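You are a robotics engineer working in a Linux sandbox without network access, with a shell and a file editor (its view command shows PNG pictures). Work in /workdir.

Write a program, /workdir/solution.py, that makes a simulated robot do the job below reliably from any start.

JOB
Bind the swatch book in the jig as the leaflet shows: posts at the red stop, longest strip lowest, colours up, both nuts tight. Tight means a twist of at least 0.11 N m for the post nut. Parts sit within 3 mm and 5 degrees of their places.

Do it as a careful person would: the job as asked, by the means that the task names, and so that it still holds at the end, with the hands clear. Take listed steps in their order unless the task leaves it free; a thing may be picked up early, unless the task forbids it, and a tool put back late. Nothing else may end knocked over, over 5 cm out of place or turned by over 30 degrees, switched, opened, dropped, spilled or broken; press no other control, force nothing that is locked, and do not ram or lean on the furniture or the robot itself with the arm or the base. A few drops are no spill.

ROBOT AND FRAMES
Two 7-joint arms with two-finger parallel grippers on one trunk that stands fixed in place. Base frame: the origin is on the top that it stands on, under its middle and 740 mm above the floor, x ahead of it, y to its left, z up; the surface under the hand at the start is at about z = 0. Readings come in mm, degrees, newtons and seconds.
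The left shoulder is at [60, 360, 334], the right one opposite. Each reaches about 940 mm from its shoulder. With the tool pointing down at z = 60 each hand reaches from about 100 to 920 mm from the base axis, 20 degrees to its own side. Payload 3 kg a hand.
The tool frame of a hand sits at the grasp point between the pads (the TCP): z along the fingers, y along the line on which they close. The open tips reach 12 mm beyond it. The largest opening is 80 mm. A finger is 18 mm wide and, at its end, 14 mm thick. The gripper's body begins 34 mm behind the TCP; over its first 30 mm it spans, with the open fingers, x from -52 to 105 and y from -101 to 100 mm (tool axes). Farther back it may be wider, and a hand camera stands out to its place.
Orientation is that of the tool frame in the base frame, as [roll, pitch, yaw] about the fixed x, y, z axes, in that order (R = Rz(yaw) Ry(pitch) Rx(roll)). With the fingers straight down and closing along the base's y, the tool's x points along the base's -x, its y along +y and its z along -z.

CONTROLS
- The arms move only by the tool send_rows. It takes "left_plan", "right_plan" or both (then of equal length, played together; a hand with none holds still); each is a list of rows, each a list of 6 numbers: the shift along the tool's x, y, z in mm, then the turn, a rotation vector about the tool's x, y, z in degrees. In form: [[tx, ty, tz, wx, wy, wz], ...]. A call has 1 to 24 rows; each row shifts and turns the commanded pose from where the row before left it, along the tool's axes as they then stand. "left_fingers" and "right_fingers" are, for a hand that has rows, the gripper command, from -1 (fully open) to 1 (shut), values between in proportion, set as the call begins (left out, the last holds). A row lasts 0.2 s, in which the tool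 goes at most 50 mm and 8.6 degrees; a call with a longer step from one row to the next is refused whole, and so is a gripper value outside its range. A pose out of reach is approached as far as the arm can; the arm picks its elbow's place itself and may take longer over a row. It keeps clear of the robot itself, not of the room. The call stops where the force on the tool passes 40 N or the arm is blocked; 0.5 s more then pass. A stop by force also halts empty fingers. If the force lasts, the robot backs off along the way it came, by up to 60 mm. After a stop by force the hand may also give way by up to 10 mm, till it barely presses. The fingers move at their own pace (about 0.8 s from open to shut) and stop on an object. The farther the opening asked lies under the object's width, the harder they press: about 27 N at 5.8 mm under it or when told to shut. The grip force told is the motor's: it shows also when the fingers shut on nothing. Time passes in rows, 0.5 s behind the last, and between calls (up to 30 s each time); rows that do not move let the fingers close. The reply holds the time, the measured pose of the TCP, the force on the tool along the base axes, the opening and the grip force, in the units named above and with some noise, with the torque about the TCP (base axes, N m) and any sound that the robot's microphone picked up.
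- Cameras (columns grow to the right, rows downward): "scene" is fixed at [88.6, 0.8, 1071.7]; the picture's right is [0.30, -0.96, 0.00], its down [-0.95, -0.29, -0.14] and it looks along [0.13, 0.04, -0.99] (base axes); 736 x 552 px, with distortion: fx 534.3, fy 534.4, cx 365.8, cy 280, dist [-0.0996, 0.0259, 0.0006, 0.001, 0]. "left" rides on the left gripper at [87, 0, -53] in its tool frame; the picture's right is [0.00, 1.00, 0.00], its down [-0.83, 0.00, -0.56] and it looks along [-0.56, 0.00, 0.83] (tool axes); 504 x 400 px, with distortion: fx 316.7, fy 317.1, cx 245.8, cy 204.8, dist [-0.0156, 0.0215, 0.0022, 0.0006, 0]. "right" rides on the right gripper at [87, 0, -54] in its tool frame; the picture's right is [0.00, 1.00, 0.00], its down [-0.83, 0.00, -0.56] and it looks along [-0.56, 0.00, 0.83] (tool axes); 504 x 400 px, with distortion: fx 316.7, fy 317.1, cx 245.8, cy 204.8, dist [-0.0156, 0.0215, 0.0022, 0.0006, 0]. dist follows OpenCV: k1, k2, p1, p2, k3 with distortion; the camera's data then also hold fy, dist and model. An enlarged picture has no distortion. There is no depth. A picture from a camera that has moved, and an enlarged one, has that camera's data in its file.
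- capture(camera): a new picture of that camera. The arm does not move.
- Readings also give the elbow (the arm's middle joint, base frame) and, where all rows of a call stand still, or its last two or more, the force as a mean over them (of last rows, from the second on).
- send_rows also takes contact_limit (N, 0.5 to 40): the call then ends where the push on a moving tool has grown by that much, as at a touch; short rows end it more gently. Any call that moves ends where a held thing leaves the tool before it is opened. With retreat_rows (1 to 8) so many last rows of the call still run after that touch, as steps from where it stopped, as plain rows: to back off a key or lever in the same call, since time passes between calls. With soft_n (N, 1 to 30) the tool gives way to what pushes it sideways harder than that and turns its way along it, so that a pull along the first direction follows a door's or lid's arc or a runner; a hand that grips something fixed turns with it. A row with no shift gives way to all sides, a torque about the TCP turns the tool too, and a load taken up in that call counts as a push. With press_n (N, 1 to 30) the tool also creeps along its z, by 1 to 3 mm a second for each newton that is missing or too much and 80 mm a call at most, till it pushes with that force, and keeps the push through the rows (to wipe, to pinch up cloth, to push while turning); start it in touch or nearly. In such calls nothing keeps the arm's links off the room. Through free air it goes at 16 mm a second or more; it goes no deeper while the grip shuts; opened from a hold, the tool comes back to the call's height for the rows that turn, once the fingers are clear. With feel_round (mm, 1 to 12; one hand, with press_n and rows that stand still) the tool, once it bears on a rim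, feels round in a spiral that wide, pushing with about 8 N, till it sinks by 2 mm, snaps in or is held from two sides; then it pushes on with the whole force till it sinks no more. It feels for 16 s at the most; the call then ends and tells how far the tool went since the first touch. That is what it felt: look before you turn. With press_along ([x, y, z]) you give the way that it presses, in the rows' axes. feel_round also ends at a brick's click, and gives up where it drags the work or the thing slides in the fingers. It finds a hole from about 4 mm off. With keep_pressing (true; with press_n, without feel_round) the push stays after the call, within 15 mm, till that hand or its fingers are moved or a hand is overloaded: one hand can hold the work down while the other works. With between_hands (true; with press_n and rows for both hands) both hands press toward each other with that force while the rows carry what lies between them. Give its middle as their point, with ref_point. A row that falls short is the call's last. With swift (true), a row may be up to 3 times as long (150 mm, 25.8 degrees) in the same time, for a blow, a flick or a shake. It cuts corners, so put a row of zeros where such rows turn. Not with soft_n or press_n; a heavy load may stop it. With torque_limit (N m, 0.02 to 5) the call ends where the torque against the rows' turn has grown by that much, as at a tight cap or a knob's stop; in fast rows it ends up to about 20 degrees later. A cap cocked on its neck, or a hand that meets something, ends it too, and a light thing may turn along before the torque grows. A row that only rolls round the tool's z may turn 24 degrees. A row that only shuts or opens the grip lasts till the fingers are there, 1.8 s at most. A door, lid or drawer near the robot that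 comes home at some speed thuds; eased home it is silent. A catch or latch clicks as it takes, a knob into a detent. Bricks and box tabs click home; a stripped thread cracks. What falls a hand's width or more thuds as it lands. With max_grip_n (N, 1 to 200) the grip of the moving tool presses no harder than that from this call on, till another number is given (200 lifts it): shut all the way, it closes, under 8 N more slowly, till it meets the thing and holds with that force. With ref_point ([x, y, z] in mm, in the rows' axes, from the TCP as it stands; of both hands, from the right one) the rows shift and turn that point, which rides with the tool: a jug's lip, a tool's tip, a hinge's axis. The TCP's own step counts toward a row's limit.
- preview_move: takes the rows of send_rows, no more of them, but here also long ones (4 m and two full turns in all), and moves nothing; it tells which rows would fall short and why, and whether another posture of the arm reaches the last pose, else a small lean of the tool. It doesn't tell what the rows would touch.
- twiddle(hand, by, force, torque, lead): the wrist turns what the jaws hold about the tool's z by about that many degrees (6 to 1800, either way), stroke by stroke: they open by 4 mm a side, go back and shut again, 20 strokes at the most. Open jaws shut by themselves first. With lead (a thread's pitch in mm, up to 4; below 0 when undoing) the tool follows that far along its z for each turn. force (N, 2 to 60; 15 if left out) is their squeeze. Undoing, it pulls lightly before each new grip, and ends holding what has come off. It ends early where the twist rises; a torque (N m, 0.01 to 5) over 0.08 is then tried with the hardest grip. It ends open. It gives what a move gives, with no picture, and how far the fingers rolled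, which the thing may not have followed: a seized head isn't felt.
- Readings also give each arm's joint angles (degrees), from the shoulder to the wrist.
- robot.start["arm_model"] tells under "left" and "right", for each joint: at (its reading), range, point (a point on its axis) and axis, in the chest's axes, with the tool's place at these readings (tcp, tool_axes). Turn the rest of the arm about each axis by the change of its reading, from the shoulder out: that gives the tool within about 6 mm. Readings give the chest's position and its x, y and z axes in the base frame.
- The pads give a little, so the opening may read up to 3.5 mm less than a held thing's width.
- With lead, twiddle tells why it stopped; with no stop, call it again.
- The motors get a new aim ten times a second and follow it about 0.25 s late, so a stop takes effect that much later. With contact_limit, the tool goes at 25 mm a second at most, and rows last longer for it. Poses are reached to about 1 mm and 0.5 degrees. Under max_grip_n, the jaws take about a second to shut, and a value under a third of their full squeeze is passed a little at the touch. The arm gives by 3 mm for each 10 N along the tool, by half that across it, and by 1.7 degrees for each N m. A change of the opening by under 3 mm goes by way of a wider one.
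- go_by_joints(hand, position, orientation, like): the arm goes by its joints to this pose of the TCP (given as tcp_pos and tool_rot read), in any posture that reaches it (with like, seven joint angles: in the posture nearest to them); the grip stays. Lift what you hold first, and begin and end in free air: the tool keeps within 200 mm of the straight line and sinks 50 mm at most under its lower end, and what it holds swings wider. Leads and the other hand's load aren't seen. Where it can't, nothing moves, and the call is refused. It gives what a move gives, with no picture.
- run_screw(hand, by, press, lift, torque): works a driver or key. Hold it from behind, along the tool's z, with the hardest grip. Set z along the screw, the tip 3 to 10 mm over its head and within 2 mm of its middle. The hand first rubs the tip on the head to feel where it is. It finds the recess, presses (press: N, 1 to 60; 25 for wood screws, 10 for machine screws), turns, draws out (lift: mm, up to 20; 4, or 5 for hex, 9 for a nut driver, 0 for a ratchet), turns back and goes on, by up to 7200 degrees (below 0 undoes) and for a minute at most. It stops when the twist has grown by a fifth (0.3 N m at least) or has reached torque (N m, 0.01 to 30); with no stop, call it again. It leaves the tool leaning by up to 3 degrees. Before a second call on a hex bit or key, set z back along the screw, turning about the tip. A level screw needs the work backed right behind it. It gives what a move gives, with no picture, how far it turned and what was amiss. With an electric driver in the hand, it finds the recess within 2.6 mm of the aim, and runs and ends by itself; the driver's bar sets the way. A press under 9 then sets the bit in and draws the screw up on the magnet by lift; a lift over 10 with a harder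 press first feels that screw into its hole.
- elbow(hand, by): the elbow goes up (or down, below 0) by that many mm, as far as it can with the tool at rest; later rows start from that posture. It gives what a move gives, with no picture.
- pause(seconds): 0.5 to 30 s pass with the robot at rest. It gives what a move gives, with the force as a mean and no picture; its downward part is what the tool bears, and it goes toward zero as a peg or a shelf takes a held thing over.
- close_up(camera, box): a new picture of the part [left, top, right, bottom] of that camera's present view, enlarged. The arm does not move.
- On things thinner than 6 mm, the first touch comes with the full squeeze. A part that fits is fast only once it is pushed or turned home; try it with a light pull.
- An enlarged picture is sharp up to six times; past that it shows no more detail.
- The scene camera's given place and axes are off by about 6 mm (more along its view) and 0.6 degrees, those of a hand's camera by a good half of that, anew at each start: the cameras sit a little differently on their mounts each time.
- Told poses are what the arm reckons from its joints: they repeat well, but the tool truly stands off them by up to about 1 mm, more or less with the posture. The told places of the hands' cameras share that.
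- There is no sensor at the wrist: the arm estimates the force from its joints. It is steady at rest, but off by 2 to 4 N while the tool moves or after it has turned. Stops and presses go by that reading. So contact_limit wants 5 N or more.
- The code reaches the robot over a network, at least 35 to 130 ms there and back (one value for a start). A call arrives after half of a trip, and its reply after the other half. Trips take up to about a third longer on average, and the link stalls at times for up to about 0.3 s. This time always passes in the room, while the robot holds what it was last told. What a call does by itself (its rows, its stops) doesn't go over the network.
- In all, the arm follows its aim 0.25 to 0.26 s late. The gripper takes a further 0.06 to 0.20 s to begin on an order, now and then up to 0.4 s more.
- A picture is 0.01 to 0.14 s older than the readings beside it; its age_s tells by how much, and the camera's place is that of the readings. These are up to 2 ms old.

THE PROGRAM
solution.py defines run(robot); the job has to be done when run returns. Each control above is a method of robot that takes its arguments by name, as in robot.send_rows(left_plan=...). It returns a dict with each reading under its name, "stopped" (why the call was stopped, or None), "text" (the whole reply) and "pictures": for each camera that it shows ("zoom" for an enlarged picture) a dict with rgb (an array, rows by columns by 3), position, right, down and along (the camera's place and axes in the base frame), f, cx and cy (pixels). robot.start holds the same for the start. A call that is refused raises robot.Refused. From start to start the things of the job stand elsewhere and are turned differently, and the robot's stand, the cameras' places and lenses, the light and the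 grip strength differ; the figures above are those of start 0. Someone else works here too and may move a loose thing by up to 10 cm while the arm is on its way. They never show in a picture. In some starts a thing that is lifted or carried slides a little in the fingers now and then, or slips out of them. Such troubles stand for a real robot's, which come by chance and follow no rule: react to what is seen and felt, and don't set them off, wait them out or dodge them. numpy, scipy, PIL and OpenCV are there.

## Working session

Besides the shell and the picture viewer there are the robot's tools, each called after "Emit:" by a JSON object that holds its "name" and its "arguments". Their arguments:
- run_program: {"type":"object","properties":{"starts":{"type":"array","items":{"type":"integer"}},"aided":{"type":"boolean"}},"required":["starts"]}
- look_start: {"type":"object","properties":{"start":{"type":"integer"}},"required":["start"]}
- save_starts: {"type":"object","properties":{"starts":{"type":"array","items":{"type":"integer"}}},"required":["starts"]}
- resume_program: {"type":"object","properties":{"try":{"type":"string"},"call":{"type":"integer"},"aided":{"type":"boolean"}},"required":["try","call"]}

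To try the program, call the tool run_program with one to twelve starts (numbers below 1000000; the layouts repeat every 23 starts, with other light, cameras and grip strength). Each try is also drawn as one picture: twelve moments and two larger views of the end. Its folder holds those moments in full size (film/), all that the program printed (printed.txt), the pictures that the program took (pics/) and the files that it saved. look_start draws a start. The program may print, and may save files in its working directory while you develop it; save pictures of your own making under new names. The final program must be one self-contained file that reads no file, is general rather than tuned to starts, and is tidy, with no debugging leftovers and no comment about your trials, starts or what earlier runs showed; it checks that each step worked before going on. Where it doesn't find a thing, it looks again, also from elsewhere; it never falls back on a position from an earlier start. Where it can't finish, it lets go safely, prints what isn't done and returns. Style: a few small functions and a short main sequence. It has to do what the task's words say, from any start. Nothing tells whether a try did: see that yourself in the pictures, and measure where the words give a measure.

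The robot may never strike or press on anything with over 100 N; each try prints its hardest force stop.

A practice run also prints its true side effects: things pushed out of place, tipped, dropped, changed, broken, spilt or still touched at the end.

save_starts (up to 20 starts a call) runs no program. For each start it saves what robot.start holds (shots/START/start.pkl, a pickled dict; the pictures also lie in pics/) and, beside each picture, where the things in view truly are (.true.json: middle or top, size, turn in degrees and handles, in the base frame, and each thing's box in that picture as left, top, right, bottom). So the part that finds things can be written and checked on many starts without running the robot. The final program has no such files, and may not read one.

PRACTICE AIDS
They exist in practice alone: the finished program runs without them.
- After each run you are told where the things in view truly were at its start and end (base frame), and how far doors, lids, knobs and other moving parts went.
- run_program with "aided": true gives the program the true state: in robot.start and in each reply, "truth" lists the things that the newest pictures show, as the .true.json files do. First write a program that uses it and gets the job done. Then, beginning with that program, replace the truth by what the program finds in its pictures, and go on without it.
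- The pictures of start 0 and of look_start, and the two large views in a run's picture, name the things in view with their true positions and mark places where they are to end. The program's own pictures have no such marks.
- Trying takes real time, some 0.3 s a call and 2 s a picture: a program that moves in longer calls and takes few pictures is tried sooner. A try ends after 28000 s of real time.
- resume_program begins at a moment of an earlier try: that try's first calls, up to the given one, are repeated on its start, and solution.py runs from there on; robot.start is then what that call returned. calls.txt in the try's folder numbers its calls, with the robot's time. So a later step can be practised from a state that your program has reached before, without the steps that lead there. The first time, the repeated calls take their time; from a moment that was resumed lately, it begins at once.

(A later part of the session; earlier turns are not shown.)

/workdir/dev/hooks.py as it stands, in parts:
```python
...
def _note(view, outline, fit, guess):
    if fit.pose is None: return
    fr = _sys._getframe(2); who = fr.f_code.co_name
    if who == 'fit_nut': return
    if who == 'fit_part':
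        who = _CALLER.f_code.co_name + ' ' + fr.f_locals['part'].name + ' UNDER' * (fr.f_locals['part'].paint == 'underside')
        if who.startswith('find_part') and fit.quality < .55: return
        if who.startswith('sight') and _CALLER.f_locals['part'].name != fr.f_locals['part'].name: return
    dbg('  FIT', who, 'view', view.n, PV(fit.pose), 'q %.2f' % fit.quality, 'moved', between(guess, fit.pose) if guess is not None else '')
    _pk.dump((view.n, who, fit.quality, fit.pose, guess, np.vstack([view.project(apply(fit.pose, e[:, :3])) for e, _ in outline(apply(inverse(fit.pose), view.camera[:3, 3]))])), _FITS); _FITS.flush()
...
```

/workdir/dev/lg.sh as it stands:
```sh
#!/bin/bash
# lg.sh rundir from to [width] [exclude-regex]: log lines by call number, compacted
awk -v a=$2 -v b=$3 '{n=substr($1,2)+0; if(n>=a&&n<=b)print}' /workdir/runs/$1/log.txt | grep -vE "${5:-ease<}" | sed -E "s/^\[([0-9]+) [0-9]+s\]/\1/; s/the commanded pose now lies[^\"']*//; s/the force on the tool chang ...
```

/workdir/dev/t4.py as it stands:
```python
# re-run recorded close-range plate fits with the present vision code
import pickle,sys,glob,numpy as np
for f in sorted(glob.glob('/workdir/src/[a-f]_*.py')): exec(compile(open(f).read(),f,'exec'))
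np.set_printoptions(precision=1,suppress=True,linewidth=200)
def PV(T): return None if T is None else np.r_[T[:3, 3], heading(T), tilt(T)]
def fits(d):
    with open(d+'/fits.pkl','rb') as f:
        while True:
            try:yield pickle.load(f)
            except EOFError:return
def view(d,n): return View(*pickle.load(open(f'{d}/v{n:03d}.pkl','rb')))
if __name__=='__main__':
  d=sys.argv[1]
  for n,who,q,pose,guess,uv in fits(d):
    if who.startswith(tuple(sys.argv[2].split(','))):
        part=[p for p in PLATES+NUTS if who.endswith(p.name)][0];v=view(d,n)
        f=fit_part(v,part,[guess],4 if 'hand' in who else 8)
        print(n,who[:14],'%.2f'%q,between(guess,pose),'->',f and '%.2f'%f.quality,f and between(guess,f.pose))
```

View /workdir/runs/033_start38/film.png

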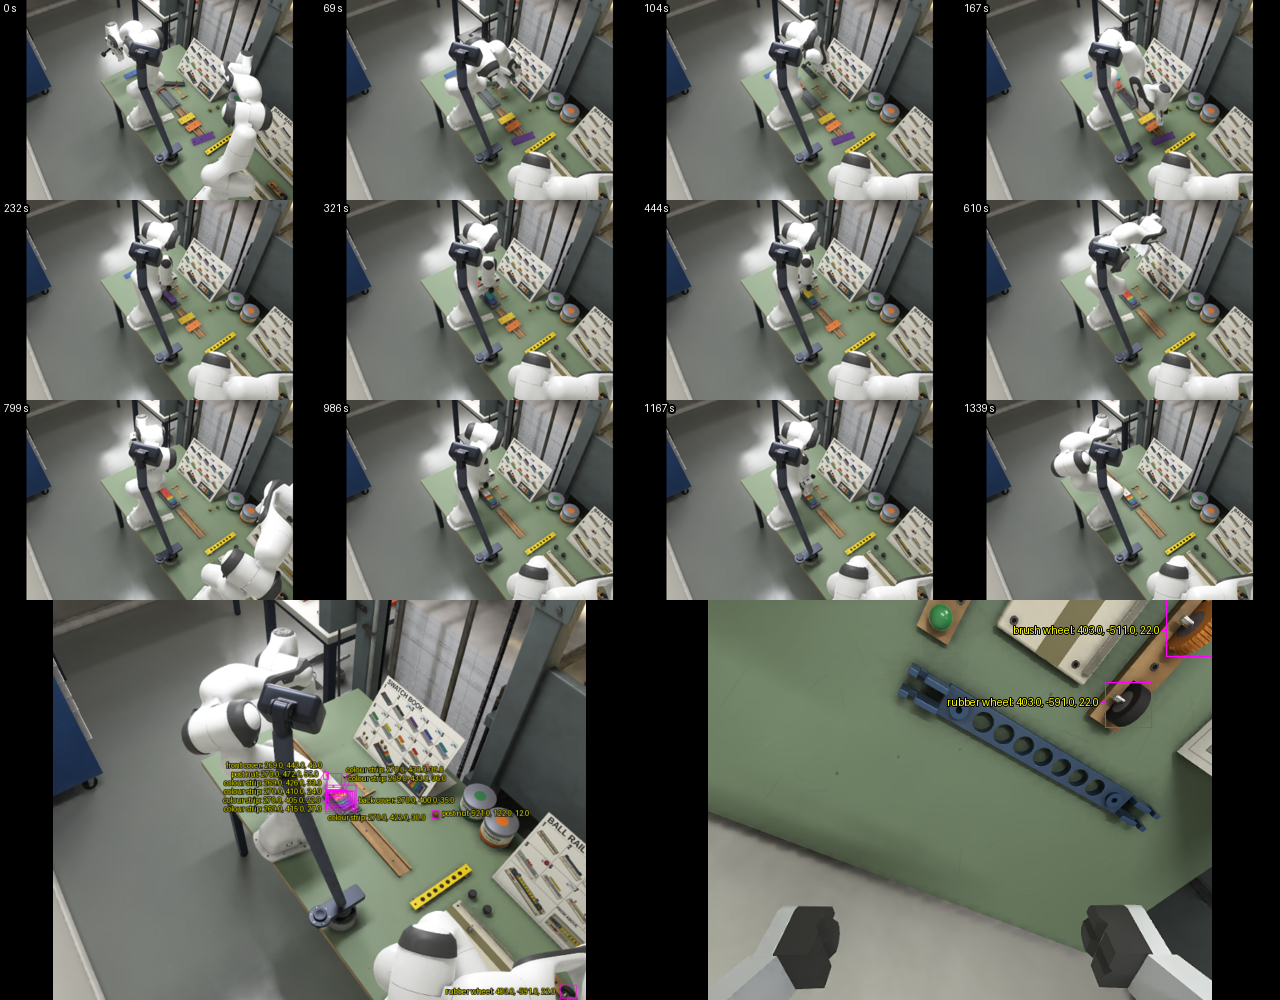

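```bash
cd /workdir && grep -n "nut" runs/033_start38/log.txt | grep FIT | cut -c1-200 | head -40; dev/lg.sh 033_start38 578 622 200 | head -70
```

```text
88:[15 45s]   FIT find_part first nut view 6 [457.55 133.18  -0.03  -0.     0.01] q 0.97 moved [-2.45  0.68 -0.03 -0.   -0.01 -0.  ]
89:[15 45s]   FIT find_part first nut view 6 [520.52 118.88   0.     0.     0.  ] q 1.00 moved [ 0.52 -1.12  0.   -0.    0.    0.  ]
90:[15 45s]   FIT find_part first nut view 6 [ 232.66  186.83   11.62 -179.14   90.  ] q 0.62 moved [  15.16   -3.17   11.62  126.84    0.96 -126.85]
91:[15 45s]   FIT find_part first nut view 6 [217.43 172.87  11.56 -88.34  90.  ] q 0.65 moved [  2.43  15.37  11.56  68.06  70.05 -68.06]
92:[15 45s]   FIT find_part first nut view 6 [307.45 186.34  11.61 -13.95  90.  ] q 0.58 moved [-15.05   1.34  11.61  10.95  89.52 -10.95]
93:[15 45s]   FIT find_part first nut view 6 [306.17 154.9   11.56  -0.96  90.  ] q 0.60 moved [-13.83   4.9   11.56   0.75  90.    -0.75]
94:[15 45s]   FIT find_part first nut view 10 [458.26 135.08  -0.02  -0.     0.  ] q 0.78 moved [-1.74  0.08 -0.02  0.   -0.   -0.  ]
95:[15 45s]   FIT find_part first nut view 10 [520.1  120.61  -0.05   0.     0.01] q 0.95 moved [-2.4  -1.89 -0.05 -0.   -0.01  0.  ]
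96:[15 45s]   FIT find_part first nut view 10 [ 559.56 -301.69   11.55  -92.15   90.  ] q 0.55 moved [ -2.94  10.81  11.55  70.86  68.25 -70.86]
97:[15 45s]   FIT find_part first nut view 12 [459.09 134.45   0.06  -0.     0.  ] q 1.00 moved [ 1.59  4.45  0.06 -0.    0.   -0.  ]
98:[15 45s]   FIT find_part first nut view 12 [521.38 119.62  -0.11  -0.     0.01] q 1.00 moved [-1.12 -5.38 -0.11  0.   -0.   -0.  ]
99:[15 45s]   FIT find_part first nut view 12 [ 551.14 -482.67    0.07   -0.      0.  ] q 0.58 moved [ 6.14 -2.67  0.07  0.    0.   -0.  ]
100:[15 45s]   FIT find_part first nut view 12 [215.84 -97.17  11.64 -83.89  89.99] q 0.58 moved [ -1.66  10.33  11.64  64.76  72.05 -64.77]
101:[15 45s]   FIT find_part first nut view 12 [ 453.2  -121.67   11.61   92.44   90.01] q 0.65 moved [ -1.8  -16.67  11.61 -71.08  68.12  71.07]
102:[15 45s]   FIT find_part second nut view 6 [457.55 133.18  -0.03  -0.     0.01] q 0.97 moved [-2.45  0.68 -0.03 -0.   -0.01 -0.  ]
103:[15 45s]   FIT find_part second nut view 6 [520.52 118.88   0.     0.     0.  ] q 1.00 moved [ 0.52 -1.12  0.   -0.    0.    0.  ]
104:[15 45s]   FIT find_part second nut view 6 [ 232.66  186.83   11.62 -179.14   90.  ] q 0.62 moved [  15.16   -3.17   11.62  126.84    0.96 -126.85]
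105:[15 45s]   FIT find_part second nut view 6 [217.43 172.87  11.56 -88.34  90.  ] q 0.65 moved [  2.43  15.37  11.56  68.06  70.05 -68.06]
106:[15 45s]   FIT find_part second nut view 6 [307.45 186.34  11.61 -13.95  90.  ] q 0.58 moved [-15.05   1.34  11.61  10.95  89.52 -10.95]
107:[15 45s]   FIT find_part second nut view 6 [306.17 154.9   11.56  -0.96  90.  ] q 0.60 moved [-13.83   4.9   11.56   0.75  90.    -0.75]
108:[15 45s]   FIT find_part second nut view 10 [458.26 135.08  -0.02  -0.     0.  ] q 0.78 moved [-1.74  0.08 -0.02  0.   -0.   -0.  ]
109:[15 45s]   FIT find_part second nut view 10 [520.1  120.61  -0.05   0.     0.01] q 0.95 moved [-2.4  -1.89 -0.05 -0.   -0.01  0.  ]
110:[15 45s]   FIT find_part second nut view 10 [ 559.56 -301.69   11.55  -92.15   90.  ] q 0.55 moved [ -2.94  10.81  11.55  70.86  68.25 -70.86]
111:[15 45s]   FIT find_part second nut view 12 [459.09 134.45   0.06  -0.     0.  ] q 1.00 moved [ 1.59  4.45  0.06 -0.    0.   -0.  ]
112:[15 45s]   FIT find_part second nut view 12 [521.38 119.62  -0.11  -0.     0.01] q 1.00 moved [-1.12 -5.38 -0.11  0.   -0.   -0.  ]
113:[15 45s]   FIT find_part second nut view 12 [ 551.14 -482.67    0.07   -0.      0.  ] q 0.58 moved [ 6.14 -2.67  0.07  0.    0.   -0.  ]
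114:[15 45s]   FIT find_part second nut view 12 [215.84 -97.17  11.64 -83.89  89.99] q 0.58 moved [ -1.66  10.33  11.64  64.76  72.05 -64.77]
115:[15 45s]   FIT find_part second nut view 12 [ 453.2  -121.67   11.61   92.44   90.01] q 0.65 moved [ -1.8  -16.67  11.61 -71.08  68.12  71.07]
1018:[500 904s]   FIT sight first nut view 500 [458.32 135.47   0.18   0.     0.01] q 0.82 moved [-0.78  1.02  0.11 -0.01  0.01  0.  ]
1021:[502 906s]   FIT sight first nut view 502 [458.44 135.74   0.24  -0.     0.01] q 0.82 moved [ 0.12  0.27  0.06 -0.01  0.   -0.  ]
1029:[510 915s]   FIT in_hand first nut view 510 [458.25 135.55  30.09   0.     0.01] q 0.83 moved [-0.29 -0.49  0.06 -0.   -0.    0.  ]
1042:[522 937s]   FIT in_hand first nut view 522 [ 269.49  472.3    68.53 -120.1     0.4 ] q 0.74 moved [-0.06 -0.09  0.04 -0.    0.    0.  ]
1051:[528 943s]   FIT in_hand first nut view 528 [ 269.4   472.47   48.92 -120.2     0.36] q 0.77 moved [-0.08  0.05 -0.21 -0.   -0.   -0.  ]
1105:[580 1218s]   FIT sight first nut view 580 [269.45 471.82  43.46   0.     0.  ] q 0.80 moved [ 0.07 -0.72  0.49  0.    0.    0.  ]
1114:[586 1234s]   FIT sight second nut view 586 [521.43 121.43   0.11   0.     0.02] q 0.80 moved [ 0.49  0.13  0.15 -0.02 -0.01  0.  ]
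1124:[593 1243s]   FIT sight second nut view 593 [521.22 121.02   0.18   0.     0.02] q 0.75 moved [-0.21 -0.42  0.07 -0.02 -0.01  0.  ]
1133:[599 1250s]   FIT sight second nut view 599 [521.28 121.05   0.22   0.     0.02] q 0.80 moved [ 0.06  0.03  0.04 -0.02 -0.01  0.  ]
1142:[605 1258s]   FIT sight second nut view 605 [521.26 121.1    0.29  -0.     0.02] q 0.73 moved [-0.02  0.05  0.07 -0.01 -0.01 -0.  ]
1151:[611 1265s]   FIT sight second nut view 611 [521.27 120.82   0.33  -0.     0.01] q 0.75 moved [ 0.02 -0.28  0.04 -0.01 -0.01 -0.  ]
1160:[617 1272s]   FIT sight second nut view 617 [521.31 121.18   0.4    0.     0.02] q 0.78 moved [ 0.04  0.36  0.07 -0.02 -0.01  0.  ]
578 lift<let_go l [269.9 471.7 90.1] [-179.9 -0.1 77.8] w 36.0 q [34 18 -76 160 -130 -24 -10] 
579 lift<deliver l [269.9 471.7 90.0] [-179.8 -0.1 77.7] w 79.7 q [34 19 -76 160 -130 -24 -10] 
580 FIT sight first nut view 580 [269.45 471.82 43.46 0. 0. ] q 0.80 moved [0.07 -0.72 0.49 0. 0. 0. ]
580 >> bind first nut -> None
580 ===== second nut
580 >> choose second nut -> (17.3 left-1 (11.7 60 0 -5 23.4 0))
581 glide<change_posture l [222.2 169.6 125.4] [-179.9 0.0 28.7] w 79.7 q [127 20 -90 156 -138 -31 28] 
582 swing<change_posture l [277.2 44.7 104.2] [164.4 -5.5 29.5] w 79.7 q [85 6 -42 160 -69 -3 -38] 
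583 swing<change_posture l [285.6 90.8 134.2] [-179.8 0.1 26.9] w 79.7 q [50 -9 -1 165 0 24 -103] 
584 glide<travel l [477.1 115.4 99.6] [-179.5 0.0 -159.3] w 79.7 q [42 15 -11 141 7 25 46] 
585 glide<travel l [521.1 121.2 91.9] [-179.9 0.2 -120.1] w 79.7 q [49 21 -20 133 15 28 77] 
586 FIT sight second nut view 586 [521.43 121.43 0.11 0. 0.02] q 0.80 moved [0.49 0.13 0.15 -0.02 -0.01 0. ]
586 >> choose second nut -> (15.4 left0 (11.7 60 0 -5 23.4 0))
587 pick<fetch l [525.0 120.0 53.9] [-177.3 0.1 -119.9] w 35.6 q [45 26 -15 133 20 20 73] 
587 >> pick left0 second nut -> None
587 >> choose second nut -> (18.3 left0 (11.7 60 0 -5 23.4 0))
588 glide<travel l [519.7 122.7 81.7] [177.6 -0.2 -119.9] w 80.0 q [48 23 -19 132 15 30 77] 
589 lift<glide l [519.1 121.8 89.9] [177.6 -0.2 -119.9] w 80.0 q [48 22 -20 132 14 31 77] 
590 swing<straighten l [519.0 121.3 89.7] [177.6 -0.1 -119.9] w 80.0 q [36 20 -8 132 5 30 84] 
591 swing<straighten l [519.0 121.4 89.7] [177.6 -0.2 -119.9] w 80.0 q [36 20 -8 132 6 30 84] 
592 glide<travel l [521.7 121.8 90.4] [-180.0 -0.1 -119.9] w 80.0 q [35 20 -8 133 6 27 83] 
593 FIT sight second nut view 593 [521.22 121.02 0.18 0. 0.02] q 0.75 moved [-0.21 -0.42 0.07 -0.02 -0.01 0. ]
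593 >> choose second nut -> (17.9 left0 (11.7 60 0 -5 23.4 0))
594 pick<fetch l [525.5 119.3 53.9] [-177.4 0.3 -120.3] w 35.0 q [35 26 -6 133 8 19 82] 
594 >> pick left0 second nut -> None
594 >> choose second nut -> (20.9 left0 (11.7 60 0 -5 23.4 0))
595 glide<travel l [518.0 122.2 81.8] [177.5 0.0 -119.8] w 79.7 q [36 22 -8 132 6 29 84] 
596 lift<glide l [518.1 122.1 89.5] [177.5 0.0 -119.8] w 79.7 q [36 20 -8 132 6 30 84] 
597 swing<straighten l [518.1 122.1 89.5] [177.5 0.0 -119.8] w 79.7 q [36 20 -8 132 6 30 84] 
598 glide<travel l [520.9 121.0 89.8] [-179.8 0.2 -119.8] w 79.7 q [36 20 -8 134 6 26 84] 
599 FIT sight second nut view 599 [521.28 121.05 0.22 0. 0.02] q 0.80 moved [0.06 0.03 0.04 -0.02 -0.01 0. ]
599 >> choose second nut -> (21.0 left0 (11.7 60 0 -5 23.4 0))
600 pick<fetch l [524.8 119.1 53.7] [-177.5 0.1 -120.3] w 35.0 q [34 26 -6 133 8 19 81] 
600 >> pick left0 second nut -> None
600 >> choose second nut -> (23.9 left0 (11.7 60 0 -5 23.4 0))
601 glide<travel l [519.7 122.2 82.2] [177.1 -0.4 -119.7] w 80.0 q [36 22 -8 132 6 30 83] 
602 lift<glide l [519.5 122.2 89.0] [177.2 -0.4 -119.7] w 80.0 q [36 21 -8 132 6 31 83] 
603 swing<straighten l [519.5 122.2 88.9] [177.1 -0.4 -119.7] w 80.0 q [36 21 -8 132 6 31 83] 
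604 glide<travel l [521.2 120.8 90.2] [179.9 -0.2 -120.2] w 80.0 q [36 20 -8 133 6 27 83] 
605 FIT sight second nut view 605 [521.26 121.1 0.29 -0. 0.02] q 0.73 moved [-0.02 0.05 0.07 -0.01 -0.01 -0. ]
605 >> choose second nut -> (24.0 left0 (11.7 60 0 -5 23.4 0))
606 pick<fetch l [524.3 120.4 53.3] [-177.1 0.4 -119.8] w 35.6 q [35 26 -6 134 8 18 82] 
606 >> pick left0 second nut -> None
606 >> choose second nut -> (26.9 left0 (11.7 60 0 -5 23.4 0))
607 glide<travel l [519.8 121.6 82.2] [177.3 0.1 -119.8] w 79.7 q [36 22 -8 132 6 30 84] 
608 lift<glide l [520.1 121.6 89.8] [177.4 0.1 -119.8] w 79.7 q [36 21 -8 132 6 31 84] 
609 swing<straighten l [520.1 121.7 89.7] [177.4 0.1 -119.8] w 79.7 q [36 21 -8 132 6 31 84] 
610 glide<travel l [521.2 120.4 90.8] [179.7 -0.2 -119.8] w 79.7 q [36 20 -8 133 6 27 83] 
611 FIT sight second nut view 611 [521.27 120.82 0.33 -0. 0.01] q 0.75 moved [0.02 -0.28 0.04 -0.01 -0.01 -0. ]
611 >> choose second nut -> (26.8 left0 (11.7 60 0 -5 23.4 0))
612 pick<fetch l [525.3 119.5 53.1] [-177.2 0.4 -120.1] w 35.6 q [35 26 -7 133 8 18 82] 
612 >> pick left0 second nut -> None
612 >> choose second nut -> (29.8 left0 (11.7 60 0 -5 23.4 0))
613 glide<travel l [519.4 122.0 82.1] [177.6 -0.3 -120.1] w 80.0 q [36 22 -8 132 6 29 83] 
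614 lift<glide l [519.5 122.3 90.0] [177.6 -0.3 -120.2] w 80.0 q [36 20 -8 132 6 30 83] 
615 swing<straighten l [519.5 122.3 89.9] [177.6 -0.3 -120.1] w 80.0 q [36 20 -8 132 6 30 83] 
616 glide<travel l [521.1 120.9 89.8] [180.0 0.0 -120.2] w 80.0 q [36 20 -8 133 6 27 83] 
617 FIT sight second nut view 617 [521.31 121.18 0.4 0. 0.02] q 0.78 moved [0.04 0.36 0.07 -0.02 -0.01 0. ]
617 >> choose second nut -> (30.1 left0 (11.7 60 0 -5 23.4 0))
618 pick<fetch l [521.3 121.0 57.0] [-179.8 0.0 -119.8] w 35.0 q [35 25 -7 133 8 22 82] [ 'stopped in row 4 (left hand): the force on the tool passed its limit at 40 N (the readings are from after the
618 >> pick left0 second nut -> None
618 >> choose second nut -> (33.0 left0 (11.7 60 0 -5 23.4 0))
619 glide<travel l [521.7 121.1 90.0] [179.6 0.1 -119.8] w 79.7 q [36 20 -8 133 6 28 83] [] 
620 FIT sight second nut view 620 [521.24 121.23 0.4 -0. 0.01] q 0.77 moved [-0.07 0.04 0. -0.01 -0. -0. ]
620 >> choose second nut -> (33.1 left0 (11.7 60 0 -5 23.4 0))
621 pick<fetch l [520.7 121.4 56.4] [-179.6 0.0 -120.3] w 35.3 q [35 25 -7 133 8 22 82] [ 'stopped in row 4 (left hand): the force on the tool passed its limit at 40 N (the readings are from after the
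621 >> pick left0 second nut -> None
621 >> choose second nut -> (36.0 left0 (11.7 60 0 -5 23.4 0))
622 glide<travel l [521.5 120.8 90.9] [179.6 0.1 -119.9] w 79.4 q [36 20 -8 133 6 28 83] [] 
```

```bash
cd /workdir && dev/lg.sh 033_start38 335 460 200 "ease<|swing|glide|lift" | head -70
```

```text
335 FIT <genexpr> view 335 [269.97 439.99 40.89 90.01 0.49] q 0.82 moved [1.06 -0.06 0.95 0.12 -0.47 0.08]
335 >> bind red strip -> None
335 ===== front cover
335 >> choose front cover -> (1041.7 left-1 (52.0 180 0 7 50.0 0.9))
335 >> make_room front cover -> None
348 FIT <genexpr> view 340 [167.98 265.38 10.24 171.34 3.6 ] q 1.00 moved [0.48 -4.62 1.24 -2.35 4.87 171.31]
348 FIT <genexpr> view 340 [144.56 272.95 8.01 0.56 9.81] q 0.44 moved [-0.44 0.45 -0.99 9.49 -2.52 0.35]
348 FIT <genexpr> view 340 [572.91 582.87 9.38 -179.53 0.55] q 0.43 moved [0.41 -2.13 0.38 0.77 -0.38 -179.52]
348 FIT <genexpr> view 342 [167.07 262.74 6.41 169.89 1.91] q 1.00 moved [0.47 -0.14 -2.59 -1.67 0.93 1.87]
348 FIT <genexpr> view 342 [597.79 203.78 10.17 -90.58 1.33] q 0.61 moved [-1.22 -2.79 1.17 0.33 -2.06 179.41]
348 FIT <genexpr> view 342 [603.06 241.11 8.26 -89.39 1.2 ] q 0.52 moved [1.11 -0.56 -0.74 1.88 -0.02 -179.38]
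348 FIT <genexpr> view 346 [168.6 261.76 6.86 169.47 1.67] q 1.00 moved [1.73 -1.44 -2.14 1.33 1.02 1.48]
348 FIT <genexpr> view 346 [585.89 -369.86 8.07 -102.97 4.72] q 0.22 moved [-0.2 1.6 -0.93 -1.66 -7.19 178.84]
348 FIT <genexpr> view 346 [592.42 419.53 9.81 -82.66 0.9 ] q 0.35 moved [2.03 -0.13 0.81 -1.11 -0.85 -178.65]
348 FIT <genexpr> view 348 [266.29 -422.72 7.53 90.34 15.36] q 0.24 moved [-0.22 -1.29 -1.47 -15.31 1.21 0.17]
348 FIT <genexpr> view 348 [596.73 -438.11 9.62 89.48 7.72] q 0.48 moved [4.39 -1.73 0.62 -7.72 0.17 -0.53]
348 FIT <genexpr> view 348 [266.5 -319.37 7.08 89.88 15.44] q 0.42 moved [3.13 -1.5 -1.92 -15.44 0.11 -0.14]
348 >> choose front cover -> (87.6 left0 (76.0 0 0 7 50.0 3.3))
354 FIT <genexpr> view 354 [167.19 265.14 2.99 169.49 1.21] q 0.69 moved [2.07 -3.15 -3.76 -1.72 0.15 -0.01]
354 >> choose front cover -> (1091.6 left-1 (60.0 0 0 7 50.0 1.7))
354 >> make_room front cover -> None
368 FIT <genexpr> view 359 [-39.61 403.87 10.12 -126.5 3.31] q 0.31 moved [-2.7 -2.45 1.12 -4.9 -1.71 179.39]
368 FIT <genexpr> view 359 [-12.6 413.68 7.44 13.14 7.22] q 0.55 moved [4.52 -2.31 -1.56 -7.08 -1.45 1.23]
368 FIT <genexpr> view 359 [-45.75 385.28 9.25 -108.81 2.06] q 0.22 moved [0.04 0.8 0.25 -1.07 -3.04 179.15]
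368 FIT <genexpr> view 361 [167.66 263.19 6.98 169.61 2.05] q 1.00 moved [-0.53 1.73 -2.02 -2.02 -0.32 1.61]
368 FIT <genexpr> view 361 [-38.03 263.24 8.81 89.85 2.17] q 0.34 moved [0.74 0.53 -0.19 -1.77 -1.26 -0.13]
368 FIT <genexpr> view 361 [187.08 261.57 9.32 -10.63 1.07] q 0.35 moved [3.19 -0.93 0.32 1.3 1.04 -178.63]
368 FIT <genexpr> view 363 [167.52 261.04 7.17 169.47 2.37] q 1.00 moved [0.2 -1.02 -1.83 -0.01 2.37 1.47]
368 FIT <genexpr> view 363 [187.49 257.51 9. -10. 2.52] q 0.44 moved [2.46 0.51 -0. 0.33 3.91 -177.96]
368 FIT <genexpr> view 363 [-43.51 525.17 9.6 130.43 0.52] q 0.28 moved [0.8 0.64 0.6 0.52 -0.02 -1.57]
368 FIT <genexpr> view 366 [266.9 -224.73 7.05 90.17 16.58] q 0.36 moved [0.27 -1.9 -1.95 -16.58 0.17 0.14]
368 FIT <genexpr> view 366 [267.03 -343.64 7.24 89.68 15.81] q 0.38 moved [-3.64 -2.03 -1.76 -15.79 -0.83 -0.19]
368 FIT <genexpr> view 366 [-34.96 -494.58 8.92 -89.23 5. ] q 0.39 moved [0.42 -0.04 -0.08 1.65 7.65 -179.1 ]
368 FIT <genexpr> view 368 [267.27 -419. 7.12 89.58 17.17] q 0.23 moved [6. -2.27 -1.88 -17.16 -0.64 -0.31]
368 FIT <genexpr> view 368 [266.99 -501.61 6.67 -90.17 16.48] q 0.34 moved [-4.11 -1.99 -2.33 0.57 25.77 177.93]
368 FIT <genexpr> view 368 [267.34 -400.34 6.82 90.16 16.28] q 0.50 moved [2.16 0.16 -2.18 -16.27 0.7 0.05]
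368 >> choose front cover -> (1094.0 left0 (68.0 180 0 7 50.0 2.5))
368 >> make_room front cover -> None
382 FIT <genexpr> view 370 [597.58 -542.77 9.71 -87.63 5.41] q 0.52 moved [2.23 -2.58 0.71 -0.99 -8.34 -177.47]
382 FIT <genexpr> view 370 [591.81 -285.41 7.25 80.66 4.54] q 0.27 moved [-2.97 0.38 -1.75 4.45 0.94 -3.3 ]
382 FIT <genexpr> view 370 [266.46 -419.25 7.28 89.66 12.32] q 0.24 moved [0.75 -1.46 -1.72 -12.32 -0.3 -0.3 ]
382 FIT <genexpr> view 372 [529.31 -224.6 9.23 90.66 5.92] q 0.24 moved [0.4 -1.81 0.23 5.45 2.33 0.77]
382 FIT <genexpr> view 372 [265.7 -224.27 6.54 -89.99 12.04] q 0.30 moved [-1.77 -0.7 -2.46 0.5 18.87 178.98]
382 FIT <genexpr> view 372 [595.41 -480.64 7.97 -88.87 1.59] q 0.46 moved [1.86 -0.41 -1.03 1.13 -2.2 -178.85]
382 FIT <genexpr> view 374 [528.8 -230.5 8.97 -90.2 7.47] q 0.30 moved [-0.5 -1.3 -0.03 1.82 -11.57 179.5 ]
382 FIT <genexpr> view 374 [598.98 372.22 8.56 90.17 8. ] q 0.55 moved [-0.28 -1.48 -0.44 7.93 1.05 0.25]
382 FIT <genexpr> view 374 [528.31 -250. 6.71 90.49 12.64] q 0.31 moved [2.5 -0.81 -2.29 12.62 -0.68 0.4 ]
382 FIT <genexpr> view 378 [599.65 202.28 10.56 -91.43 3.34] q 0.42 moved [-0.22 -4.65 1.56 -0.12 -5.2 178.49]
382 FIT <genexpr> view 378 [601.82 241.58 9.26 -89.81 1.67] q 0.39 moved [-0.92 -1.82 0.26 1.39 2.22 -179.8 ]
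382 FIT <genexpr> view 378 [585.33 417.31 10.03 63.53 1.65] q 0.36 moved [-0.04 -0.38 1.03 -0.99 -1.32 -2.46]
382 FIT <genexpr> view 380 [596.51 405.49 9.96 94.5 2.8 ] q 0.39 moved [-2.01 -1.51 0.96 -0.88 2.66 4.48]
382 FIT <genexpr> view 380 [572.61 367.7 8.61 -119.14 8.03] q 0.27 moved [-1.02 2.17 -0.39 -3.68 11.98 -178.55]
382 FIT <genexpr> view 380 [598.86 238.03 9.33 -87.85 12.62] q 0.65 moved [0.53 -3.86 0.33 4.6 19.04 -177.12]
382 FIT <genexpr> view 382 [595.35 477.29 9.73 86.38 6.84] q 0.47 moved [-0.21 -2.85 0.73 5.45 -4.13 -3.8 ]
382 FIT <genexpr> view 382 [540.48 567.07 8.49 155.62 1.46] q 0.39 moved [2.69 -1.07 -0.51 1.4 0.4 -0.37]
382 FIT <genexpr> view 382 [551.7 495.56 9.87 17.17 2.03] q 0.37 moved [4.16 -0.76 0.87 1.58 1.27 -0.82]
382 FIT <genexpr> view 370 [596.7 -542.2 10.84 -88.8 7.87] q 0.46 moved [2.8 -4.2 1.84 -1.29 -12.21 -178.45]
382 FIT <genexpr> view 370 [266.06 -557.06 6.35 -86.84 12.16] q 0.29 moved [-2.06 -1.06 -2.65 -9.34 -16.32 -176.43]
382 FIT <genexpr> view 370 [591.91 -285.55 7.33 80.78 3.41] q 0.26 moved [-3.1 0.27 -1.67 3.29 0.93 -3.19]
382 FIT <genexpr> view 372 [265.32 -423.18 6.42 -90.21 11.71] q 0.31 moved [1.82 -0.32 -2.58 -0.47 18.33 178.88]
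382 FIT <genexpr> view 372 [594.97 -479.26 8.18 -88.99 4.22] q 0.61 moved [0.74 0.03 -0.82 5.06 -4.22 -178.8 ]
382 FIT <genexpr> view 372 [529.45 -224.21 6.42 90.63 9.79] q 0.27 moved [0.79 -1.95 -2.58 9.6 1.92 0.79]
382 FIT <genexpr> view 374 [599.07 372.4 8.68 89.77 5.31] q 0.62 moved [-0.1 -1.57 -0.32 5.09 1.52 -0.16]
382 FIT <genexpr> view 374 [528.9 -225.89 8.82 90.26 7.62] q 0.37 moved [-0.89 1.1 -0.18 6.6 3.81 0.48]
382 FIT <genexpr> view 374 [594.07 -244.86 8.64 94.14 3.27] q 0.38 moved [0.14 0.93 -0.36 -3.25 0.4 4.12]
382 FIT <genexpr> view 378 [601.62 200.6 9.72 -90.01 1.44] q 0.36 moved [-1.9 -1.62 0.72 0.49 -2.22 179.98]
382 FIT <genexpr> view 378 [602.4 245.25 9.7 -89.66 1.79] q 0.46 moved [0.25 -2.4 0.7 0.85 -2.68 -179.63]
382 FIT <genexpr> view 378 [598.08 281.02 9.23 -85.09 2.06] q 0.43 moved [1.02 -3.08 0.23 -2.79 -1.47 -175.08]
382 FIT <genexpr> view 380 [599.03 236.5 8.96 91.52 12.32] q 0.63 moved [-1. -1.53 -0.04 12.05 -2.55 1.22]
382 FIT <genexpr> view 380 [593.42 410.29 8.97 -89.18 0.8 ] q 0.26 moved [2.79 -0.92 -0.03 -1.02 -0.73 -179.17]
```

```bash
cd /workdir && sed -i "s/if who == 'fit_part':/if who == '<genexpr>' and fr.f_back.f_code.co_name == 'fit_part':/" dev/hooks.py; dev/lg.sh 033_start38 335 470 200 "ease<|swing|lift|q 0\.[0-6]" | grep -v "look_from" | head -70; cat dev/t5.py
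```

```text
335 FIT <genexpr> view 335 [269.97 439.99 40.89 90.01 0.49] q 0.82 moved [1.06 -0.06 0.95 0.12 -0.47 0.08]
335 >> bind red strip -> None
335 ===== front cover
335 >> choose front cover -> (1041.7 left-1 (52.0 180 0 7 50.0 0.9))
335 >> make_room front cover -> None
336 glide<change_posture l [219.8 552.8 125.6] [179.8 0.1 128.4] w 80.0 q [24 13 -83 154 -151 -27 43] 
339 glide<travel l [360.5 640.7 440.3] [-179.8 -27.1 179.9] w 80.0 q [-58 -14 20 116 -12 99 -39] 
341 glide<travel l [359.6 330.2 439.8] [-179.8 -27.1 179.8] w 80.0 q [-44 -37 37 128 14 110 -17] 
343 glide<travel l [238.8 672.2 300.9] [-179.9 0.2 -119.9] w 80.0 q [-76 -33 16 154 10 58 -8] 
344 glide<travel r [359.6 20.0 438.6] [-179.8 -27.0 179.7] w 80.0 q [35 -2 9 104 18 98 43] 
345 glide<travel r [359.7 19.7 438.7] [-179.8 -26.9 179.7] w 80.0 q [35 -2 9 104 18 98 43] 
347 glide<travel r [361.3 -290.3 439.7] [-180.0 -27.2 -179.9] w 80.0 q [23 -28 -11 128 2 106 15] 
348 FIT <genexpr> view 340 [167.98 265.38 10.24 171.34 3.6 ] q 1.00 moved [0.48 -4.62 1.24 -2.35 4.87 171.31]
348 FIT <genexpr> view 342 [167.07 262.74 6.41 169.89 1.91] q 1.00 moved [0.47 -0.14 -2.59 -1.67 0.93 1.87]
348 FIT <genexpr> view 346 [168.6 261.76 6.86 169.47 1.67] q 1.00 moved [1.73 -1.44 -2.14 1.33 1.02 1.48]
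348 >> choose front cover -> (87.6 left0 (76.0 0 0 7 50.0 3.3))
349 glide<travel r [240.5 -671.1 298.7] [179.7 0.0 120.0] w 80.0 q [-16 -42 -42 153 -29 64 24] 
350 glide<change_posture l [286.4 629.6 134.3] [-179.7 0.0 127.1] w 80.0 q [-52 -9 2 165 1 24 -103] 
353 glide<travel l [224.6 238.9 90.8] [178.5 -1.1 -10.7] w 80.0 q [76 4 -46 161 -165 -15 4] 
354 >> choose front cover -> (1091.6 left-1 (60.0 0 0 7 50.0 1.7))
354 >> make_room front cover -> None
355 glide<change_posture l [218.7 552.6 126.3] [179.9 -0.3 128.8] w 80.0 q [28 20 -91 156 -139 -31 29] 
358 glide<travel l [331.1 759.2 380.0] [179.8 -42.3 -179.9] w 80.0 q [-57 5 14 106 -29 101 -40] 
360 glide<travel l [329.1 460.7 379.9] [-180.0 -41.9 179.8] w 80.0 q [-47 -24 30 133 -4 108 -23] 
362 glide<travel l [329.7 159.9 381.1] [-179.9 -41.9 179.8] w 80.0 q [-32 -24 50 126 26 113 9] 
364 glide<travel l [239.1 671.4 300.3] [179.8 -0.1 -119.9] w 80.0 q [-72 -32 12 154 7 58 -6] 
365 glide<travel r [329.4 -140.0 379.4] [-179.9 -42.2 179.9] w 80.0 q [33 -13 -6 126 18 105 27] 
367 glide<travel r [330.8 -439.7 380.1] [-179.9 -41.8 -179.8] w 80.0 q [18 -24 -25 133 -12 111 -2] 
368 FIT <genexpr> view 361 [167.66 263.19 6.98 169.61 2.05] q 1.00 moved [-0.53 1.73 -2.02 -2.02 -0.32 1.61]
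368 FIT <genexpr> view 363 [167.52 261.04 7.17 169.47 2.37] q 1.00 moved [0.2 -1.02 -1.83 -0.01 2.37 1.47]
368 >> choose front cover -> (1094.0 left0 (68.0 180 0 7 50.0 2.5))
368 >> make_room front cover -> None
369 glide<travel r [430.2 -420.6 329.9] [-180.0 -21.9 179.9] w 80.0 q [20 -18 -26 134 -9 85 -1] 
371 glide<travel r [430.5 -179.2 330.2] [179.9 -22.4 180.0] w 80.0 q [31 -10 -8 128 7 83 21] 
373 glide<travel r [430.5 59.6 330.2] [-179.9 -21.7 179.9] w 80.0 q [40 12 3 102 14 82 40] 
375 glide<travel r [255.5 -642.7 299.8] [180.0 -1.3 123.1] w 80.0 q [-12 -44 -41 154 -30 67 26] 
376 glide<travel r [239.7 -671.6 298.3] [-179.8 -0.1 120.3] w 80.0 q [-14 -43 -44 153 -32 65 26] 
377 glide<travel l [430.2 299.9 330.7] [-179.8 -22.0 -180.0] w 80.0 q [-40 -23 43 133 15 86 -6] 
379 glide<travel l [430.5 540.5 330.4] [-179.9 -22.0 -179.9] w 80.0 q [-52 -12 28 129 -3 82 -24] 
381 glide<travel l [430.6 779.7 331.0] [179.8 -21.7 -179.8] w 80.0 q [-62 12 21 102 -19 84 -36] 
382 FIT <genexpr> view 370 [593.6 -540.03 19.4 -90.1 7.3 ] q 0.73 moved [-0.03 -1.1 1.4 -0.4 11.45 179.55]
382 >> choose front cover -> (1039.0 left0 (44.0 180 0 7 50.0 0.1))
382 >> make_room front cover -> None
383 glide<travel l [359.6 640.2 439.8] [179.9 -27.0 180.0] w 80.0 q [-59 -14 21 116 -12 98 -39] 
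385 glide<travel l [358.6 329.9 440.3] [-180.0 -27.0 179.9] w 80.0 q [-45 -38 37 128 14 110 -17] 
387 glide<travel l [239.7 672.4 300.0] [180.0 -0.1 -120.1] w 80.0 q [-76 -33 16 154 10 58 -8] 
388 glide<travel r [362.7 19.4 441.5] [179.9 -27.0 179.9] w 80.0 q [39 -2 4 104 19 98 43] 
389 glide<travel r [362.9 18.9 441.7] [179.8 -27.0 179.8] w 80.0 q [39 -2 4 104 19 98 43] 
391 glide<travel r [360.6 -290.1 440.3] [-179.8 -26.9 -179.9] w 80.0 q [28 -28 -14 128 0 106 16] 
392 FIT <genexpr> view 384 [168.36 266.58 10.76 171.7 6.37] q 1.00 moved [-1.64 -5.92 1.76 -3.62 8.86 171.58]
392 FIT <genexpr> view 386 [167.6 262.14 6.56 170.07 1.49] q 1.00 moved [-0.18 0.33 -2.44 -0.75 1.28 2.06]
392 FIT <genexpr> view 390 [168.69 261.71 7.14 169.29 1.68] q 1.00 moved [1.64 -1.4 -1.86 1.23 1.15 1.3 ]
392 >> choose front cover -> (89.6 left0 (76.0 0 0 7 50.0 3.3))
393 glide<travel r [238.6 -670.7 299.3] [-180.0 -0.1 119.9] w 80.0 q [-13 -44 -45 153 -32 66 27] 
394 glide<change_posture l [286.5 629.0 135.0] [-179.8 0.2 127.0] w 80.0 q [-51 -9 2 165 1 24 -104] 
397 glide<travel l [225.0 238.5 89.7] [178.7 -1.1 -10.4] w 80.0 q [75 4 -46 161 -165 -15 5] 
398 >> choose front cover -> (1091.6 left-1 (60.0 0 0 7 50.0 1.7))
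398 >> make_room front cover -> None
399 glide<change_posture l [221.6 552.7 126.0] [-180.0 -0.1 128.5] w 80.0 q [28 21 -90 156 -136 -32 27] 
402 glide<travel l [331.0 759.5 380.5] [179.8 -42.2 -179.7] w 80.0 q [-57 5 14 106 -29 101 -40] 
404 glide<travel l [328.9 460.1 379.8] [179.8 -41.9 180.0] w 80.0 q [-47 -24 30 133 -4 107 -23] 
406 glide<travel l [329.8 160.0 381.0] [-179.9 -42.1 179.8] w 80.0 q [-33 -24 51 126 26 113 9] 
408 glide<travel l [239.4 671.8 298.8] [-179.7 -0.2 -119.8] w 80.0 q [-72 -32 12 154 8 58 -6] 
409 glide<travel r [331.0 -140.1 380.6] [180.0 -42.1 179.9] w 80.0 q [39 -13 -11 126 17 104 28] 
411 glide<travel r [330.2 -440.1 379.2] [-180.0 -42.0 179.9] w 80.0 q [23 -24 -30 133 -13 112 0] 
412 FIT <genexpr> view 405 [167.38 263.26 6.95 169.56 2.01] q 1.00 moved [-0.24 1.73 -2.05 -2. -0.28 1.56]
412 FIT <genexpr> view 407 [168. 261.08 7.25 169.52 2.03] q 1.00 moved [2.18 -0.64 -1.75 0.53 1.96 1.53]
412 >> choose front cover -> (1094.0 left0 (68.0 180 0 7 50.0 2.5))
412 >> make_room front cover -> None
413 glide<travel r [430.2 -419.6 330.7] [-179.8 -22.1 -180.0] w 80.0 q [25 -19 -30 134 -10 85 1] 
# offline survey from a run's recorded views
import sys;sys.path.insert(0,'/workdir/dev')
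exec(open('/workdir/dev/t4.py').read().split("if __name__")[0])
import re,os,time
class Rb: pass
def load(d,nv=4):
    d='/workdir/runs/'+d;r=Rb();r.start=pickle.load(open('/workdir/shots/0/start.pkl','rb'))
    b=Bench(r);views=[view(d,int(f[-7:-4])) for f in sorted(glob.glob(d+'/v*.pkl'))[:nv]]
    for v in views:b.chart(v)
    b.note_jig(views)
    for p in PLATES+NUTS:b.find(p,views)
    return b,views
if __name__=='__main__':
  for d in sys.argv[1:]:
    b,views=load(d);lf=b.leaflets();lf=lf[lf[:,2]==0]
    print('==',d,PV(b.jig),'leaf',lf[::8,:2].astype(int).tolist())
    for p in PLATES+NUTS:
        if p not in b.loose:print('  missing',p.name);continue
        t=time.time();c,a,g=choose(b,p,b.loose[p],[])
        tool=grasp(p,b.loose[p],g) if a else None
        print('  ',p.name[:6],PV(b.loose[p]).round().astype(int),round(c,1),a and a.side[0],g and tuple(g[:4]),a and set(a.postures(tool,raised(tool))),a and 'tilt %.0f'%tilt(tool))
        del b.loose[p];b.bound.append(p)
```

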